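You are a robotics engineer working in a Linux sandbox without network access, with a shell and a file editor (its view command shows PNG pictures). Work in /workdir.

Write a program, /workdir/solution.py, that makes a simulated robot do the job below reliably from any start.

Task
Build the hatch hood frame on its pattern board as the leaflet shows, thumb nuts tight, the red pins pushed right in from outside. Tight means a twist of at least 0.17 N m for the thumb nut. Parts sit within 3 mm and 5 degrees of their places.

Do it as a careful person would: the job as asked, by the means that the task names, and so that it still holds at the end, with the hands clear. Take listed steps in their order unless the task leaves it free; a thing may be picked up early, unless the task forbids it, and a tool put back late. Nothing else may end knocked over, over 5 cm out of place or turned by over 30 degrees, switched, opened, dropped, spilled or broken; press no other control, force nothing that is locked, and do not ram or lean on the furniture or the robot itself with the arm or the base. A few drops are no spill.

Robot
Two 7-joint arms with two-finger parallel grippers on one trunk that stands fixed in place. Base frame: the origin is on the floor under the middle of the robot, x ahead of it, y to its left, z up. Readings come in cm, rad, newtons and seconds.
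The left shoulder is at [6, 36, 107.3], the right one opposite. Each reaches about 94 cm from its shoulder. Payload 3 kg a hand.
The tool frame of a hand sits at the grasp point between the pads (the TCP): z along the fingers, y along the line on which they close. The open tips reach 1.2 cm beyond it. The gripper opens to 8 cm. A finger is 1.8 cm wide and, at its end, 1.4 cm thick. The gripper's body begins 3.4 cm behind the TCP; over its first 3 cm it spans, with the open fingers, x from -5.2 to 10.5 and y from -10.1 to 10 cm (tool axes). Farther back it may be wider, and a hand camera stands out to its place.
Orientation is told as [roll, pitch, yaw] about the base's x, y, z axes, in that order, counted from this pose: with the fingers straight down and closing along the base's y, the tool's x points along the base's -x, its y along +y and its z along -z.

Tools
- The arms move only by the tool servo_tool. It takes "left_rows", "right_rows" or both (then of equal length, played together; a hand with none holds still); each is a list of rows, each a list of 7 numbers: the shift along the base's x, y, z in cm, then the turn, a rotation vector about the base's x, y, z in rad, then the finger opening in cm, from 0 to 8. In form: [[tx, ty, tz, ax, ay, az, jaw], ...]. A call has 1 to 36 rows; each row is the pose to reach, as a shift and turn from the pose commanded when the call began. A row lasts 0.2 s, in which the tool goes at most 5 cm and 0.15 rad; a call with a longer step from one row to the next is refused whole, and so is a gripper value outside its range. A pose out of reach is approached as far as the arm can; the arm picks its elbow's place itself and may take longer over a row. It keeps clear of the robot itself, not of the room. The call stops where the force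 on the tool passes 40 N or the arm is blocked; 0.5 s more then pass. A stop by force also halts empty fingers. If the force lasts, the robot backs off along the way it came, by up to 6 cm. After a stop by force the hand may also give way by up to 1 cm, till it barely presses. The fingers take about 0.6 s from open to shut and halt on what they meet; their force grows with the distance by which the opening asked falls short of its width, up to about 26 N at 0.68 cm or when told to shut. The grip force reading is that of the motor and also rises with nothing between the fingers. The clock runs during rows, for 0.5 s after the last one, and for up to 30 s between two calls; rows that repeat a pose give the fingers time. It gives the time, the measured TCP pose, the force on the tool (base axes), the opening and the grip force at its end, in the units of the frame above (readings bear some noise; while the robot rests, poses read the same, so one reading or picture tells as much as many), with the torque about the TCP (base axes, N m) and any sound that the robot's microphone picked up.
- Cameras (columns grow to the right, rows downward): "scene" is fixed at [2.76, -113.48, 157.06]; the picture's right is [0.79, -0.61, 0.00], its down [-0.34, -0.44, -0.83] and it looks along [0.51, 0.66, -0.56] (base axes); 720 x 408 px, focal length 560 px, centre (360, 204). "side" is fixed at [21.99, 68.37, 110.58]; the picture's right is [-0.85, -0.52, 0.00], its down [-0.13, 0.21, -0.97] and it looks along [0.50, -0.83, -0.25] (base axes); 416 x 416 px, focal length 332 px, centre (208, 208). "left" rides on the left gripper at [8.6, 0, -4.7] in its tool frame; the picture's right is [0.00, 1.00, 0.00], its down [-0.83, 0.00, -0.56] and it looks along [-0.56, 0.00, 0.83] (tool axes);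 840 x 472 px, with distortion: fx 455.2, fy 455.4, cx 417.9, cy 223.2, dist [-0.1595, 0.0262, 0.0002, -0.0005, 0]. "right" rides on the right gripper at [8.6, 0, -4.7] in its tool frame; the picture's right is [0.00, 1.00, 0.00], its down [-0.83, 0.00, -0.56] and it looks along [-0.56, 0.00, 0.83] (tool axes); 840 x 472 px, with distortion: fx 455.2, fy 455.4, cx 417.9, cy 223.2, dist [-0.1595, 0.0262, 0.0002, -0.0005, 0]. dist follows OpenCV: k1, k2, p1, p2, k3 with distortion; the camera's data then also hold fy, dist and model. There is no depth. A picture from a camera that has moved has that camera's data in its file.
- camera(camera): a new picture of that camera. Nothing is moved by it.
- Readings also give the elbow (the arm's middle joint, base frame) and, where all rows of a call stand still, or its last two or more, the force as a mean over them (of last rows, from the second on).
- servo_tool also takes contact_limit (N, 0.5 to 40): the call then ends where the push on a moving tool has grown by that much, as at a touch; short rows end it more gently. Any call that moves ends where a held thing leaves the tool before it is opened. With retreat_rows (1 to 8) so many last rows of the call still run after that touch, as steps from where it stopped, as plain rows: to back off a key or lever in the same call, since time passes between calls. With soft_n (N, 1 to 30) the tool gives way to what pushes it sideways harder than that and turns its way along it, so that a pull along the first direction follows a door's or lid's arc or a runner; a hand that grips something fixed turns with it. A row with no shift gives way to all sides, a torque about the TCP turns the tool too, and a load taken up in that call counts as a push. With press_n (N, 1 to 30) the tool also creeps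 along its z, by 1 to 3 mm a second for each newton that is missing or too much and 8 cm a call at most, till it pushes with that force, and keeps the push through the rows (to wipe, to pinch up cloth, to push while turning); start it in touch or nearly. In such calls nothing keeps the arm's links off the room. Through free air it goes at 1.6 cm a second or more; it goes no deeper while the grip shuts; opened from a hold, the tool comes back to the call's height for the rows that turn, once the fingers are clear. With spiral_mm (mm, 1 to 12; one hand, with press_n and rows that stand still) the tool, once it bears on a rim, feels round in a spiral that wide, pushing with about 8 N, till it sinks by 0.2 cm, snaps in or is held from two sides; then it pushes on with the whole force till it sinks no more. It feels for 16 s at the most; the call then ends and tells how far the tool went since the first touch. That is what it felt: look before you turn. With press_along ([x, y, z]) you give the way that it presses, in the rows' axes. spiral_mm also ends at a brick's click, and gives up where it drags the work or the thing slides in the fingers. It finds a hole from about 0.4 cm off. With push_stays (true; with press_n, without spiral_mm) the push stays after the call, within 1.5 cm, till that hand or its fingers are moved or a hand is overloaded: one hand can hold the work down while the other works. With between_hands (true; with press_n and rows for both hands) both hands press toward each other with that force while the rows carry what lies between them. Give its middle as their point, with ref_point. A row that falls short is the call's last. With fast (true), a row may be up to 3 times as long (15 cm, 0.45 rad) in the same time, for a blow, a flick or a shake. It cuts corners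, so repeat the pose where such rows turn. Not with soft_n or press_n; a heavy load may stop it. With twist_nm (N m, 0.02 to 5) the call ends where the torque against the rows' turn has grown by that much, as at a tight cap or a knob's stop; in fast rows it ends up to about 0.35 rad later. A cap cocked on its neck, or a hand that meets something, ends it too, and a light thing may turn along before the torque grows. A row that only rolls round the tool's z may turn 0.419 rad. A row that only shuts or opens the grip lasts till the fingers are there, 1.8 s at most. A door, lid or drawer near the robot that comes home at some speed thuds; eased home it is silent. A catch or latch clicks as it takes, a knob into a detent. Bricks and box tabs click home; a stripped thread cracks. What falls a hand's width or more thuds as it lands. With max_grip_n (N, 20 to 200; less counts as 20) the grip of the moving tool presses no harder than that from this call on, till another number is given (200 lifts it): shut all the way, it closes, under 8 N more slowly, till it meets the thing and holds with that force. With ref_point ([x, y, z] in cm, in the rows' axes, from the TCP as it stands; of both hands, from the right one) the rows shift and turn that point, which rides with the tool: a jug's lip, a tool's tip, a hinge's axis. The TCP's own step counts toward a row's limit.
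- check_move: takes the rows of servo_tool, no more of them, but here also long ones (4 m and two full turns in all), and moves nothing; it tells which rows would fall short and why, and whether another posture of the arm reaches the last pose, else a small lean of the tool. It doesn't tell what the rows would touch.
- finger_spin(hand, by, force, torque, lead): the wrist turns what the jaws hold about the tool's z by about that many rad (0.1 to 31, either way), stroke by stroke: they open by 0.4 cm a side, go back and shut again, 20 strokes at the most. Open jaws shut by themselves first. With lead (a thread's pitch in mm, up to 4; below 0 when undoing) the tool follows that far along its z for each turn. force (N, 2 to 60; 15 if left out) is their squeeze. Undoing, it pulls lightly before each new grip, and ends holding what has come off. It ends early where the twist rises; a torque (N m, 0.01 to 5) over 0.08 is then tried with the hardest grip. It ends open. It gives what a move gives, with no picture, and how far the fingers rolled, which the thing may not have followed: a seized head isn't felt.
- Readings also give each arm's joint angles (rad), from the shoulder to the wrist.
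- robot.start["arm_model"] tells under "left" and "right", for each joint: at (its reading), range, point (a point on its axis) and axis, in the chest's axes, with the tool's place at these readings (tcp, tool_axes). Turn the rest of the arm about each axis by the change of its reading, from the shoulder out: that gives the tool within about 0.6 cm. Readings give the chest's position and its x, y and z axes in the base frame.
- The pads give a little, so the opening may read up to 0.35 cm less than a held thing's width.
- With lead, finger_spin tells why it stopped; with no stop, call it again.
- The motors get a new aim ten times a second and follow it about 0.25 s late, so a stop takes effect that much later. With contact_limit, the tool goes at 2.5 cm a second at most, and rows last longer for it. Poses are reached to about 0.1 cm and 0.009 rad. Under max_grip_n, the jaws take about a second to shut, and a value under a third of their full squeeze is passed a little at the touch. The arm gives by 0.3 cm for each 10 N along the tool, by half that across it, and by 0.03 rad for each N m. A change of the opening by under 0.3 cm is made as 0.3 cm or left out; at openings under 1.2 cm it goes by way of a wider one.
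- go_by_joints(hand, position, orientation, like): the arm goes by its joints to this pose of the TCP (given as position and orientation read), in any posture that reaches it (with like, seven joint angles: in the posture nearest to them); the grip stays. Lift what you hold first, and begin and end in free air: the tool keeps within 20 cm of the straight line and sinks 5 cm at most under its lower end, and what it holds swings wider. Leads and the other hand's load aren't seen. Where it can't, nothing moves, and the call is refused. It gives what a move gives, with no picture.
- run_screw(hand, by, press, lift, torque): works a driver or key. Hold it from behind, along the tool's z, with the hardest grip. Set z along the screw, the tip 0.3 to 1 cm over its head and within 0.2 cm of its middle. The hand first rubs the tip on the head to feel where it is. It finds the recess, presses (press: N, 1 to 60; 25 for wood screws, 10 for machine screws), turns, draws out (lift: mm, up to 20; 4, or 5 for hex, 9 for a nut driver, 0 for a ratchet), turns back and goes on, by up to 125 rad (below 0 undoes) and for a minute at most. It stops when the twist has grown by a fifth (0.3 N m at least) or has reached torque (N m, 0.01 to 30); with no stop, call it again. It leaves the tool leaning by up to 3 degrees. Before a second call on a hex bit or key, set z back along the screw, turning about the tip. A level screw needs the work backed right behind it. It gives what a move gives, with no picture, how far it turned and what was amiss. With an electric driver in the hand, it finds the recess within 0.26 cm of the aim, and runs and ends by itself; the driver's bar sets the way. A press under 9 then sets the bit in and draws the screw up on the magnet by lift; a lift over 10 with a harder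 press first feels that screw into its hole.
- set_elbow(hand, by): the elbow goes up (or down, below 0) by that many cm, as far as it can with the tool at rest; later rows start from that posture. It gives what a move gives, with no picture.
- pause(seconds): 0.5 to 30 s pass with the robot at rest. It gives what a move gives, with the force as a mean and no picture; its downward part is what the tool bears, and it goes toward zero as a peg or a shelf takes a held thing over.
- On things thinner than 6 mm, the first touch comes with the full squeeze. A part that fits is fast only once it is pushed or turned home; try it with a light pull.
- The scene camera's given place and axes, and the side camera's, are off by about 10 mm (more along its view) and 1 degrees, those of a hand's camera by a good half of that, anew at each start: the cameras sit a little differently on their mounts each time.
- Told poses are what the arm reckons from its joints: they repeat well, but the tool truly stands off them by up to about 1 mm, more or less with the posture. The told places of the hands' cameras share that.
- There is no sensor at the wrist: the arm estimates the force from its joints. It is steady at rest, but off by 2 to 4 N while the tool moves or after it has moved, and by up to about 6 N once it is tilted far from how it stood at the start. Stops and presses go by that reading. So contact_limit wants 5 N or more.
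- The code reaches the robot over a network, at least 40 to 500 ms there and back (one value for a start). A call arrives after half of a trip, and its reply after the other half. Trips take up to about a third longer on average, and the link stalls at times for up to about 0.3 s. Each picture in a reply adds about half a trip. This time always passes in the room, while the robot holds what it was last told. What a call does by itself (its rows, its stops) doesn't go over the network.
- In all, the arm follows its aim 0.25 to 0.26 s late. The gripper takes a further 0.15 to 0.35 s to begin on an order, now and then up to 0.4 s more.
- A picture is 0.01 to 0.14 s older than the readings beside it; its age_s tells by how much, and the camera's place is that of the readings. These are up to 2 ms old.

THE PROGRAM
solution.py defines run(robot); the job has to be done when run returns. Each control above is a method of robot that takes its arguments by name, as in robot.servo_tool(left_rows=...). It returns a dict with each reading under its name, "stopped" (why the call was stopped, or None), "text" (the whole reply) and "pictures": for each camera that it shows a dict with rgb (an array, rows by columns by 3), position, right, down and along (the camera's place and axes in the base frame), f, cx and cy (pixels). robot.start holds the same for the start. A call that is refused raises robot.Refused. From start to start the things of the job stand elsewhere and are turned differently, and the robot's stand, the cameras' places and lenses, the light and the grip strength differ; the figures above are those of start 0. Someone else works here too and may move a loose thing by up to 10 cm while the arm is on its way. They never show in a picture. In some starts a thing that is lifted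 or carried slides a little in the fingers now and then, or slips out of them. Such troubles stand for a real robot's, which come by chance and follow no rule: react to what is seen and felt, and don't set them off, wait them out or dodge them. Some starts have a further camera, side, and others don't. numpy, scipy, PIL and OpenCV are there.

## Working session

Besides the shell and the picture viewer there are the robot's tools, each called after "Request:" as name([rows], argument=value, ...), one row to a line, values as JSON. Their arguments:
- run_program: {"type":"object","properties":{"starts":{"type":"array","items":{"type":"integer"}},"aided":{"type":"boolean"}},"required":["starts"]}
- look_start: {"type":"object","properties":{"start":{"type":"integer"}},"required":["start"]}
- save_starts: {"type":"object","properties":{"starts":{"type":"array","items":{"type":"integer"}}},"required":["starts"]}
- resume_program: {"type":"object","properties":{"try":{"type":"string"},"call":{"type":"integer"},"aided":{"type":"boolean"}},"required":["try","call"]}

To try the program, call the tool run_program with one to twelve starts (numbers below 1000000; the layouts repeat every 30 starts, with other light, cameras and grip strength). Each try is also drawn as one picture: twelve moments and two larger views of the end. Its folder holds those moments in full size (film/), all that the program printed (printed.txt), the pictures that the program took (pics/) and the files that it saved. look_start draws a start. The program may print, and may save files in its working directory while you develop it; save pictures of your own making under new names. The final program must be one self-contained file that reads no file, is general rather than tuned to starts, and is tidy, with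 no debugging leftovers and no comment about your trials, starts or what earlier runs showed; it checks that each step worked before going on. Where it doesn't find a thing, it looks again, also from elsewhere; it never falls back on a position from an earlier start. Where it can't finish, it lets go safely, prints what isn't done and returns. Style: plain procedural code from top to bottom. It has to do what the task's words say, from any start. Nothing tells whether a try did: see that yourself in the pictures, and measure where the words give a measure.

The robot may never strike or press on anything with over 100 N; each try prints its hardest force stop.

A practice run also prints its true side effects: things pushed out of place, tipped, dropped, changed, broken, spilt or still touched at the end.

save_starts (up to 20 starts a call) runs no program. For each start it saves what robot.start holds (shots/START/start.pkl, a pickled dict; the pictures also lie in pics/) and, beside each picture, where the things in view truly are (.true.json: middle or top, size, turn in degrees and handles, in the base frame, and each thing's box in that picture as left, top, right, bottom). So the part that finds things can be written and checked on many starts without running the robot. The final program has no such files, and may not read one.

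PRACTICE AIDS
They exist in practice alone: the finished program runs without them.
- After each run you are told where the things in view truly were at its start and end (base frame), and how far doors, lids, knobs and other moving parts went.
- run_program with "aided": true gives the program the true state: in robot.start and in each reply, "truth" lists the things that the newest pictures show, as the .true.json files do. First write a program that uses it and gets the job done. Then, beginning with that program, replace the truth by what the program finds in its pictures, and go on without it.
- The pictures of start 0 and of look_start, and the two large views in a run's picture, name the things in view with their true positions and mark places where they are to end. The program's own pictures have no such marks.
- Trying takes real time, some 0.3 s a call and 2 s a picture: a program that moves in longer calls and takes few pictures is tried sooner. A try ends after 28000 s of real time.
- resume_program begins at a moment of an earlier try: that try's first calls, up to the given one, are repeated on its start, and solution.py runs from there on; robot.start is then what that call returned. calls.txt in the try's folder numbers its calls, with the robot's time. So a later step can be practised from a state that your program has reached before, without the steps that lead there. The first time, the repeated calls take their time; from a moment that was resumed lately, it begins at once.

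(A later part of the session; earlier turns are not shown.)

```bash
cd /workdir && for r in runs/01[56]*; do grep -H -E '!!|TROUBLE' $r/notes.txt | cut -c6-170 | sed 's/\/notes.txt//' | head -12; done | head -90
```

```text
015_start0:  69    164 p28 !! servo_tool stopped in row 4 (right hand): the force on the tool changed by as much as was asked; the commanded pose now l []
015_start0:  70    166 p28 !! servo_tool stopped in row 3 (right hand): the force on the tool changed by as much as was asked; the commanded pose now l []
015_start0:  71    167 p28 !! servo_tool stopped in row 3 (right hand): the force on the tool changed by as much as was asked; the commanded pose now l []
015_start0:  72    169 p28 !! servo_tool stopped in row 3 (right hand): the force on the tool changed by as much as was asked; the commanded pose now l []
015_start0:  78    174 p31 !! servo_tool stopped in row 5 (right hand): the force on the tool changed by as much as was asked; the commanded pose now l []
015_start0:  79    176 p31 !! servo_tool stopped in row 3 (right hand): the force on the tool changed by as much as was asked; the commanded pose now l []
015_start0:  80    177 p31 !! servo_tool stopped in row 3 (right hand): the force on the tool changed by as much as was asked; the commanded pose now l []
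015_start0:  81    179 p31 !! servo_tool stopped in row 3 (right hand): the force on the tool changed by as much as was asked; the commanded pose now l []
015_start0:  94    207 p37 !! servo_tool stopped in row 4 (right hand): the force on the tool changed by as much as was asked; the commanded pose now l []
015_start0:  95    209 p37 !! servo_tool stopped in row 3 (right hand): the force on the tool changed by as much as was asked; the commanded pose now l []
015_start0:  96    210 p37 !! servo_tool stopped in row 3 (right hand): the force on the tool changed by as much as was asked; the commanded pose now l []
015_start0:  97    212 p37 !! servo_tool stopped in row 3 (right hand): the force on the tool changed by as much as was asked; the commanded pose now l []
015_start2: 121    291 p43 !! servo_tool stopped in row 5 (right hand): the force on the tool changed by as much as was asked; the commanded pose now l []
015_start2: 122    294 p43 !! servo_tool stopped in row 4 (right hand): the force on the tool changed by as much as was asked; the commanded pose now l []
015_start2: 123    295 p43 !! servo_tool stopped in row 5 (right hand): the force on the tool changed by as much as was asked; the commanded pose now l []
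015_start2: 125    299 p44 TROUBLE the mount has slipped
015_start4:  73    189 p30 TROUBLE there is no free way for the left hand
015_start4: 412    922 p77 !! servo_tool stopped in row 4 (right hand): the force on the tool changed by as much as was asked; the commanded pose now l []
015_start4: 654   1499 p93 !! servo_tool stopped in row 7 (left hand): the force on the tool changed by as much as was asked; the commanded pose now li []
015_start4: 824   1872 p141 TROUBLE the pin did not go in
015_start5: 394    772 p67 !! servo_tool stopped in row 19 (right hand): the held thing left the tool; the commanded pose is now the measured one []
015_start5: 394    777 p67 TROUBLE the right hand did not get through (stopped in row 19 (right hand): the held thing left the tool; the commanded pose is 
015_start6:  79    177 p32 !! servo_tool stopped in row 1 (left hand): the force on the tool passed its limit at 40 N (the readings are from after the  []
015_start6: 188    368 p64 !! servo_tool stopped in row 5 (left hand): the force on the tool changed by as much as was asked; the commanded pose now li []
015_start6: 189    370 p64 !! servo_tool stopped in row 3 (left hand): the force on the tool changed by as much as was asked; the commanded pose now li []
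015_start6: 453    878 p75 TROUBLE the nut is not where it was
015_start6: 629   1251 p90 !! servo_tool stopped in row 7 (left hand): the force on the tool changed by as much as was asked; the commanded pose now li []
015_start6: 630   1253 p90 !! servo_tool stopped in row 2 (left hand): the force on the tool changed by as much as was asked; the commanded pose now li []
015_start6: 631   1254 p90 !! servo_tool stopped in row 2 (left hand): the force on the tool changed by as much as was asked; the commanded pose now li []
015_start6: 632   1255 p90 !! servo_tool stopped in row 2 (left hand): the force on the tool changed by as much as was asked; the commanded pose now li []
015_start6: 694   1394 p109 !! servo_tool stopped in row 7 (right hand): the force on the tool changed by as much as was asked; the commanded pose now l []
015_start6: 718   1444 p115 !! servo_tool stopped in row 7 (left hand): the force on the tool changed by as much as was asked; the commanded pose now li []
015_start6: 719   1446 p115 !! servo_tool stopped in row 3 (left hand): the force on the tool changed by as much as was asked; the commanded pose now li []
015_start6: 720   1448 p115 !! servo_tool stopped in row 2 (left hand): the force on the tool changed by as much as was asked; the commanded pose now li []
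016_start1: 130    290 p50 !! servo_tool stopped in row 3 (right hand): the held thing left the tool; the commanded pose is now the measured one []
016_start1: 130    292 p50 TROUBLE the right hand did not get through (stopped in row 3 (right hand): the held thing left the tool; the commanded pose is n
016_start1: 132    293 p50 !! servo_tool stopped in row 5 (right hand): the force on the tool changed by as much as was asked; the commanded pose now l []
016_start1: 133    295 p50 !! servo_tool stopped in row 2 (right hand): the force on the tool changed by as much as was asked; the commanded pose now l []
016_start1: 171    390 p58 !! servo_tool stopped in row 7 (right hand): the force on the tool changed by as much as was asked; the commanded pose now l []
016_start1: 243    520 p77 !! servo_tool stopped in row 5 (right hand): the force on the tool changed by as much as was asked; the commanded pose now l []
016_start1: 244    522 p77 !! servo_tool stopped in row 6 (right hand): the force on the tool changed by as much as was asked; the commanded pose now l []
016_start1: 249    530 p78 TROUBLE the mount does not sit right
016_start10: 185    409 p62 TROUBLE the mount did not come up
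016_start10: 188    411 p62 !! servo_tool stopped in row 3 (right hand): the force on the tool changed by as much as was asked; the commanded pose now l []
016_start10: 461    942 p89 TROUBLE the nut is not where it was
016_start10: 499   1036 p95 !! servo_tool stopped in row 9 (right hand): the force on the tool passed its limit at 43 N (the readings are from after the []
016_start11:  96    222 p42 !! servo_tool stopped in row 5 (right hand): the force on the tool changed by as much as was asked; the commanded pose now l []
016_start11:  97    224 p42 !! servo_tool stopped in row 3 (right hand): the force on the tool changed by as much as was asked; the commanded pose now l []
016_start11: 102    228 p44 !! servo_tool stopped in row 5 (right hand): the force on the tool changed by as much as was asked; the commanded pose now l []
016_start11: 103    230 p44 !! servo_tool stopped in row 3 (right hand): the force on the tool changed by as much as was asked; the commanded pose now l []
016_start11: 104    231 p44 !! servo_tool stopped in row 3 (right hand): it sank and bears again, or is held from two sides; the commanded pose is now t []
016_start11: 421    843 p82 !! servo_tool stopped in row 4 (right hand): the force on the tool changed by as much as was asked; the commanded pose now l []
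016_start11: 450    892 p85 !! servo_tool stopped in row 3 (right hand): the force on the tool passed its limit at 40 N (the readings are from after the []
016_start11: 468    930 p85 !! servo_tool stopped in row 3 (right hand): the force on the tool passed its limit at 41 N (the readings are from after the []
016_start11: 504   1010 p85 !! servo_tool stopped in row 2 (right hand): the force on the tool passed its limit at 60 N (the readings are from after the []
016_start11: 519   1040 p85 TROUBLE the nut did not come tight
016_start12:  63    142 p26 !! servo_tool stopped in row 4 (right hand): the held thing left the tool; the commanded pose is now the measured one []
016_start12:  64    144 p26 TROUBLE the right hand did not get through (stopped in row 4 (right hand): the held thing left the tool; the commanded pose is 
016_start12: 406    770 p69 !! servo_tool stopped in row 4 (right hand): the force on the tool changed by as much as was asked; the commanded pose now l []
016_start12: 407    772 p69 !! servo_tool stopped in row 3 (right hand): the force on the tool changed by as much as was asked; the commanded pose now l []
016_start12: 412    776 p71 !! servo_tool stopped in row 5 (right hand): the force on the tool changed by as much as was asked; the commanded pose now l []
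016_start12: 650   1246 p84 !! servo_tool stopped in row 4 (left hand): the held thing left the tool; the commanded pose is now the measured one []
016_start12: 650   1248 p84 TROUBLE the bow did not come up
016_start12: 652   1249 p84 !! servo_tool stopped in row 3 (left hand): the force on the tool changed by as much as was asked; the commanded pose now li []
016_start12: 709   1365 p100 TROUBLE the right hand did not get through (None)
016_start12: 711   1372 p100 !! servo_tool stopped in row 4 (left hand): the force on the tool changed by as much as was asked; the commanded pose now li [
016_start13: 190    380 p61 !! servo_tool stopped in row 4 (left hand): the force on the tool changed by as much as was asked; the commanded pose now li []
016_start13: 197    387 p63 !! servo_tool stopped in row 4 (left hand): the force on the tool changed by as much as was asked; the commanded pose now li []
016_start13: 198    389 p63 !! servo_tool stopped in row 4 (left hand): the force on the tool changed by as much as was asked; the commanded pose now li []
016_start13: 199    390 p63 !! servo_tool stopped in row 3 (left hand): it sank and bears again, or is held from two sides; the commanded pose is now th []
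016_start13: 387    737 p68 !! servo_tool stopped in row 4 (right hand): the force on the tool changed by as much as was asked; the commanded pose now l []
016_start13: 388    739 p68 !! servo_tool stopped in row 3 (right hand): the force on the tool changed by as much as was asked; the commanded pose now l []
016_start13: 391    741 p69 !! servo_tool stopped in row 4 (right hand): the force on the tool changed by as much as was asked; the commanded pose now l []
016_start13: 553   1083 p79 !! servo_tool stopped in row 4 (right hand): the force on the tool changed by as much as was asked; the commanded pose now l []
016_start13: 603   1187 p80 !! servo_tool stopped in row 11 (right hand): the force on the tool passed its limit at 46 N (the readings are from after th []
016_start14: 135    302 p42 TROUBLE the mount can't be fitted as it is held
016_start14: 139    315 p42 !! servo_tool stopped in row 7 (left hand): the force on the tool changed by as much as was asked; the commanded pose now li []
016_start14: 140    317 p42 !! servo_tool stopped in row 2 (left hand): the force on the tool changed by as much as was asked; the commanded pose now li []
016_start14: 230    482 p65 !! servo_tool stopped in row 4 (left hand): the force on the tool changed by as much as was asked; the commanded pose now li []
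016_start14: 401    792 p66 !! servo_tool stopped in row 3 (left hand): the force on the tool passed its limit at 44 N (the readings are from after the  []
016_start15: 133    287 p42 TROUBLE the mount can't be fitted as it is held
016_start16:  71    154 p30 !! servo_tool stopped in row 5 (right hand): the force on the tool changed by as much as was asked; the commanded pose now l []
016_start16:  84    185 p32 !! servo_tool stopped in row 2 (left hand): the force on the tool passed its limit at 40 N (the readings are from after the  []
016_start16: 190    375 p60 TROUBLE the left hand did not get through (None)
016_start16: 410    760 p73 TROUBLE the nut did not come tight
016_start3:  74    153 p30 !! servo_tool stopped in row 11 (right hand): the force on the tool changed by as much as was asked; the commanded pose now  []
016_start3: 102    201 p37 !! servo_tool stopped in row 5 (right hand): the force on the tool changed by as much as was asked; the commanded pose now l []
016_start3: 103    202 p37 !! servo_tool stopped in row 3 (right hand): the force on the tool changed by as much as was asked; the commanded pose now l []
016_start3: 200    374 p64 !! servo_tool stopped in row 4 (right hand): the force on the tool changed by as much as was asked; the commanded pose now l []
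016_start3: 201    376 p64 !! servo_tool stopped in row 3 (right hand): the force on the tool changed by as much as was asked; the commanded pose now l []
```

```bash
cd /workdir && for r in 016_start12 016_start7 016_start16; do echo $r; grep -E 'stroke|built nut|shut' runs/$r/notes.txt | awk '/strokes/{c++} c>=1 && c<=2' | cut -c6-130 | head -34; done
```

```text
016_start12
   446 p64 strokes right 12 1.213 [ 0.422 -0.158  0.   ] -0.217 [-0.097 -0.439  0.   ]
   468 p65 stroke [2.23, 2.21, 2.21] [-0.03, -0.03, -0.05] [-1.4  1.3 -0.4]
   478 p65 stroke [2.28, 2.28, 2.28] [-0.02, -0.15, -0.16] [-1.5  2.6 -0.2]
   488 p65 stroke [2.33, 2.33, 2.33] [-0.24, -0.25, -0.06] [ 2.   4.1 -1.4]
   498 p65 stroke [2.35, 2.35, 2.35] [-0.04, -0.24, -0.32] [-0.7  1.8 -0.1]
   509 p65 stroke [2.33, 2.33, 2.33] [-0.21, -0.14, 0.09] [-1.9  2.4 -0.1]
   519 p65 stroke [2.26, 2.26, 2.26] [-0.25, -0.1, -0.18] [ 0.1  3.4 -1.9]
   530 p65 stroke [2.18, 2.18, 2.18] [-0.25, -0.19, -0.16] [-1.   1.9 -0.5]
   540 p65 stroke [2.26, 2.26, 2.23] [-0.07, -0.04, 0.02] [-1.   3.1 -0.8]
   551 p65 stroke [2.3, 2.3, 2.3] [-0.14, -0.25, -0.02] [-1.8  2.7 -1.6]
   561 p65 stroke [2.33, 2.33, 2.33] [0.05, 0.0, -0.12] [-0.1  3.4  0.3]
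   572 p65 stroke [2.33, 2.33, 2.33] [-0.23, -0.03, -0.23] [-1.5  2.3  0.4]
   584 p65 stroke [2.3, 2.28, 2.28] [-0.18, -0.24, -0.2] [2.4 4.7 0.1]
   595 p65 stroke [2.23, 2.23, 2.23] [-0.14, -0.02, -0.09] [-2.4  3.2  0.6]
   605 p65 stroke [2.18, 2.18, 2.18] [-0.28, -0.08, -0.16] [-0.9  1.9 -0.6]
   616 p65 stroke [2.23, 2.23, 2.23] [-0.22, -0.15, 0.05] [-1.8  3.6 -0.5]
   626 p65 stroke [2.28, 2.28, 2.28] [-0.11, -0.15, -0.06] [-1.6  2.6  0. ]
   636 p65 stroke [2.3, 2.3, 2.3] [-0.29, -0.11, -0.03] [ 0.7  3.6 -0.7]
   647 p65 stroke [2.33, 2.33, 2.33] [-0.07, -0.09, -0.14] [-0.1  4.3 -0.8]
   658 p65 stroke [2.3, 2.3, 2.3] [-0.16, -0.19, -0.15] [-0.5  1.9  0. ]
   668 p65 stroke [2.23, 2.23, 2.21] [-0.1, -0.14, -0.1] [-0.1  3.2 -0.7]
   678 p65 stroke [2.18, 2.18, 2.18] [-0.18, -0.02, -0.09] [0.2 4.7 0.1]
   689 p65 stroke [2.28, 2.28, 2.28] [-0.35, -0.11, -0.14] [-1.3  3.7  0. ]
   700 p65 stroke [2.3, 2.3, 2.3] [-0.17, -0.18, -0.18] [-1.6  2.4  0.2]
   710 p65 stroke [2.33, 2.33, 2.33] [-0.14, -0.07, 0.01] [-0.5  4.3  0.1]
   720 p65 stroke [2.3, 2.3, 2.3] [-0.23, -0.11, -0.16] [ 0.2 -0.3 -0.2]
   731 p65 stroke [2.16, 2.16, 2.16] [-0.18, -0.09, -0.08] [-1.3  0.8  0. ]
   741 p65 stroke [2.18, 2.28, 2.33] [0.04, 0.18, 0.02] [ 0.6 -1.5  1.7]
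   750 p65 stroke [2.33, 2.28, 2.18] [0.03, -0.2, 0.22] [-2.3  0.8 -0.6]
   754 p66 built nut True [ 0.015 -0.032 -0.027] [ 0.    -0.001  0.   ]
   764 p67 shut 2.18 24.1 [2.1 0.9 1.6]
   782 p71 strokes right 37 3.423 [-0.  0.  0.] -1.257 [-0. -0.  0.]
   798 p72 stroke [2.18, 2.18, 2.18] [0.1, 0.07, 0.08] [-0.5 -1.1 -0.3]
   811 p72 stroke [2.18, 2.18, 2.18] [0.06, 0.09, -0.03] [-2.2 -1.3  0.4]
016_start7
   843 p98 strokes right 12 1.213 [ 0.422 -0.158  0.   ] -0.217 [-0.097 -0.439  0.   ]
   867 p99 stroke [2.17, 2.17, 2.17] [-0.12, -0.12, -0.05] [-1.9  0.5  1.2]
   877 p99 stroke [2.17, 2.17, 2.17] [-0.1, -0.04, -0.07] [0.3 2.8 1.6]
   888 p99 stroke [2.26, 2.26, 2.24] [-0.16, -0.08, -0.08] [-2.8  0.7  2.4]
   898 p99 stroke [2.29, 2.29, 2.29] [-0.07, 0.05, -0.02] [-2.4  0.9  1.4]
   909 p99 stroke [2.32, 2.32, 2.32] [-0.06, 0.07, -0.01] [-5.4  2.6  3.3]
   920 p99 stroke [2.32, 2.32, 2.32] [-0.1, 0.08, 0.02] [-1.9 -1.1  2.6]
   930 p99 stroke [2.24, 2.24, 2.24] [-0.11, -0.13, -0.15] [-4.1  3.4  2.5]
   940 p99 stroke [2.16, 2.16, 2.16] [-0.15, -0.07, -0.03] [-6.2 -1.   2.6]
   950 p99 stroke [2.2, 2.18, 2.18] [-0.13, -0.12, -0.08] [-3.2 -0.8  2.8]
   962 p99 stroke [2.23, 2.23, 2.22] [-0.22, -0.09, -0.04] [-1.4  0.1  2.7]
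   972 p99 stroke [2.28, 2.28, 2.28] [-0.16, -0.18, -0.05] [-3.   2.4  2.2]
   983 p99 stroke [2.32, 2.32, 2.32] [-0.19, -0.19, -0.02] [-2.   1.3  1.8]
   994 p99 stroke [2.32, 2.32, 2.32] [-0.06, -0.09, 0.0] [-3.1  1.4  1.6]
  1004 p99 stroke [2.26, 2.26, 2.26] [-0.11, -0.18, 0.01] [-2.3  1.1  0.2]
  1015 p99 stroke [2.17, 2.17, 2.16] [0.02, -0.04, -0.01] [-8.7  1.   0.6]
  1026 p99 stroke [2.18, 2.18, 2.18] [0.01, -0.08, -0.05] [-4.1  1.   0.7]
  1036 p99 stroke [2.24, 2.23, 2.23] [-0.14, -0.16, 0.0] [-2.1  1.   2.1]
  1047 p99 stroke [2.28, 2.28, 2.28] [-0.1, -0.11, 0.02] [0.  2.2 2.2]
  1057 p99 stroke [2.3, 2.3, 2.3] [-0.18, -0.07, -0.09] [-2.1  5.5  1.9]
  1068 p99 stroke [2.29, 2.29, 2.29] [-0.08, -0.02, -0.15] [-1.   2.7  1.4]
  1078 p99 stroke [2.2, 2.2, 2.2] [-0.09, -0.05, 0.13] [-1.7  2.8  2.3]
  1088 p99 stroke [2.16, 2.16, 2.16] [-0.1, -0.01, 0.1] [-3.3  0.7  0.5]
  1099 p99 stroke [2.24, 2.24, 2.24] [-0.16, -0.06, -0.1] [-3.2  3.   1.9]
  1109 p99 stroke [2.29, 2.29, 2.29] [-0.21, -0.1, -0.09] [-3.2  1.6  1.5]
  1120 p99 stroke [2.3, 2.3, 2.3] [0.05, -0.03, -0.01] [-2.9  1.4  2.2]
  1130 p99 stroke [2.26, 2.26, 2.17] [-0.16, -0.04, -0.08] [0.6 3.1 1.6]
  1140 p99 stroke [2.18, 2.28, 2.28] [0.5, 0.25, -0.11] [-2.2  1.8  0.2]
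  1143 p100 built nut True [ 0.005 -0.021 -0.023] [ 0.001 -0.001  0.   ]
  1152 p101 shut 2.17 39.5 [-0.1  1.6  3.3]
  1173 p105 strokes right 37 3.423 [-0.  0.  0.] -1.257 [-0. -0.  0.]
  1188 p106 stroke [2.18, 2.17, 2.17] [-0.05, -0.09, 0.0] [-5.9  1.6  1. ]
  1201 p106 stroke [2.17, 2.17, 2.17] [-0.04, 0.03, 0.09] [-9.3  0.9  0. ]
  1214 p106 stroke [2.17, 2.17, 2.17] [-0.1, -0.11, -0.04] [-3.8 -0.4  1.1]
016_start16
   459 p72 strokes left 12 0.303 [ 0.075 -0.239  0.   ] -1.127 [-0.226 -0.107  0.   ]
   471 p73 stroke [2.18, 2.18, 2.18] [-0.12, 0.02, 0.04] [-3.3  3.  -0.6]
   481 p73 stroke [2.23, 2.23, 2.21] [-0.02, -0.02, -0.16] [ 4.   0.8 -0.2]
   491 p73 stroke [2.3, 2.3, 2.3] [-0.16, -0.04, -0.06] [3.5 1.4 0.2]
   501 p73 stroke [2.32, 2.32, 2.32] [-0.09, -0.19, -0.12] [-2.   3.8  0.7]
   512 p73 stroke [2.32, 2.32, 2.32] [0.03, -0.05, 0.06] [ 0.1  2.8 -0.4]
   522 p73 stroke [2.28, 2.28, 2.27] [-0.24, 0.01, -0.26] [3.6 0.6 0.7]
   533 p73 stroke [2.18, 2.18, 2.18] [-0.09, -0.02, -0.12] [4.  1.4 0.6]
   543 p73 stroke [2.24, 2.23, 2.23] [-0.02, -0.01, 0.02] [ 3.4  1.9 -0.9]
   554 p73 stroke [2.3, 2.3, 2.3] [-0.07, -0.09, -0.02] [-1.4  3.  -0.4]
   565 p73 stroke [2.32, 2.32, 2.32] [0.06, 0.01, 0.04] [3.1 0.1 0.2]
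   575 p73 stroke [2.32, 2.32, 2.32] [-0.12, 0.01, -0.05] [ 2.8  1.7 -0.3]
   585 p73 stroke [2.18, 2.18, 2.18] [-0.39, -0.23, 0.05] [2.8 2.  0.7]
   596 p73 stroke [2.23, 2.23, 2.23] [-0.17, -0.03, -0.11] [4.8 1.7 0.8]
   606 p73 stroke [2.3, 2.3, 2.3] [-0.18, -0.13, -0.05] [3.5 0.1 0.3]
   618 p73 stroke [2.32, 2.32, 2.32] [-0.07, -0.16, -0.05] [3.6 2.2 0.9]
   628 p73 stroke [2.31, 2.31, 2.31] [0.0, -0.14, -0.22] [3.6 2.5 0.2]
   639 p73 stroke [2.27, 2.27, 2.25] [-0.09, -0.03, -0.07] [ 3.5  2.6 -1.6]
   650 p73 stroke [2.17, 2.18, 2.17] [-0.23, 0.01, -0.11] [-2.3  3.1  1.7]
   660 p73 stroke [2.17, 2.17, 2.17] [-0.08, -0.19, -0.13] [-2.9  3.3  0.4]
   671 p73 stroke [2.25, 2.25, 2.24] [-0.15, -0.02, 0.01] [-0.9  4.   0.7]
   682 p73 stroke [2.3, 2.3, 2.3] [-0.2, -0.3, -0.2] [ 4.1  1.7 -0.2]
   693 p73 stroke [2.32, 2.32, 2.32] [-0.04, 0.17, 0.03] [-1.7  3.  -0.8]
   704 p73 stroke [2.28, 2.3, 2.3] [-0.1, -0.01, -0.06] [ 3.8  1.1 -0.5]
   714 p73 stroke [2.17, 2.17, 2.17] [0.07, -0.18, -0.04] [3.6 2.8 0.7]
   726 p73 stroke [2.17, 2.17, 2.17] [-0.08, -0.17, -0.16] [-2.8  4.4  1. ]
   737 p73 stroke [2.25, 2.25, 2.25] [-0.01, 0.01, -0.05] [0.7 2.  0.7]
   748 p73 stroke [2.18, 2.17, 2.24] [-0.14, 0.23, 0.31] [ 1.4  2.4 -1. ]
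   757 p73 stroke [2.17, 2.3, 2.3] [0.14, 0.04, 0.07] [-3.2  5.5  1.6]
```

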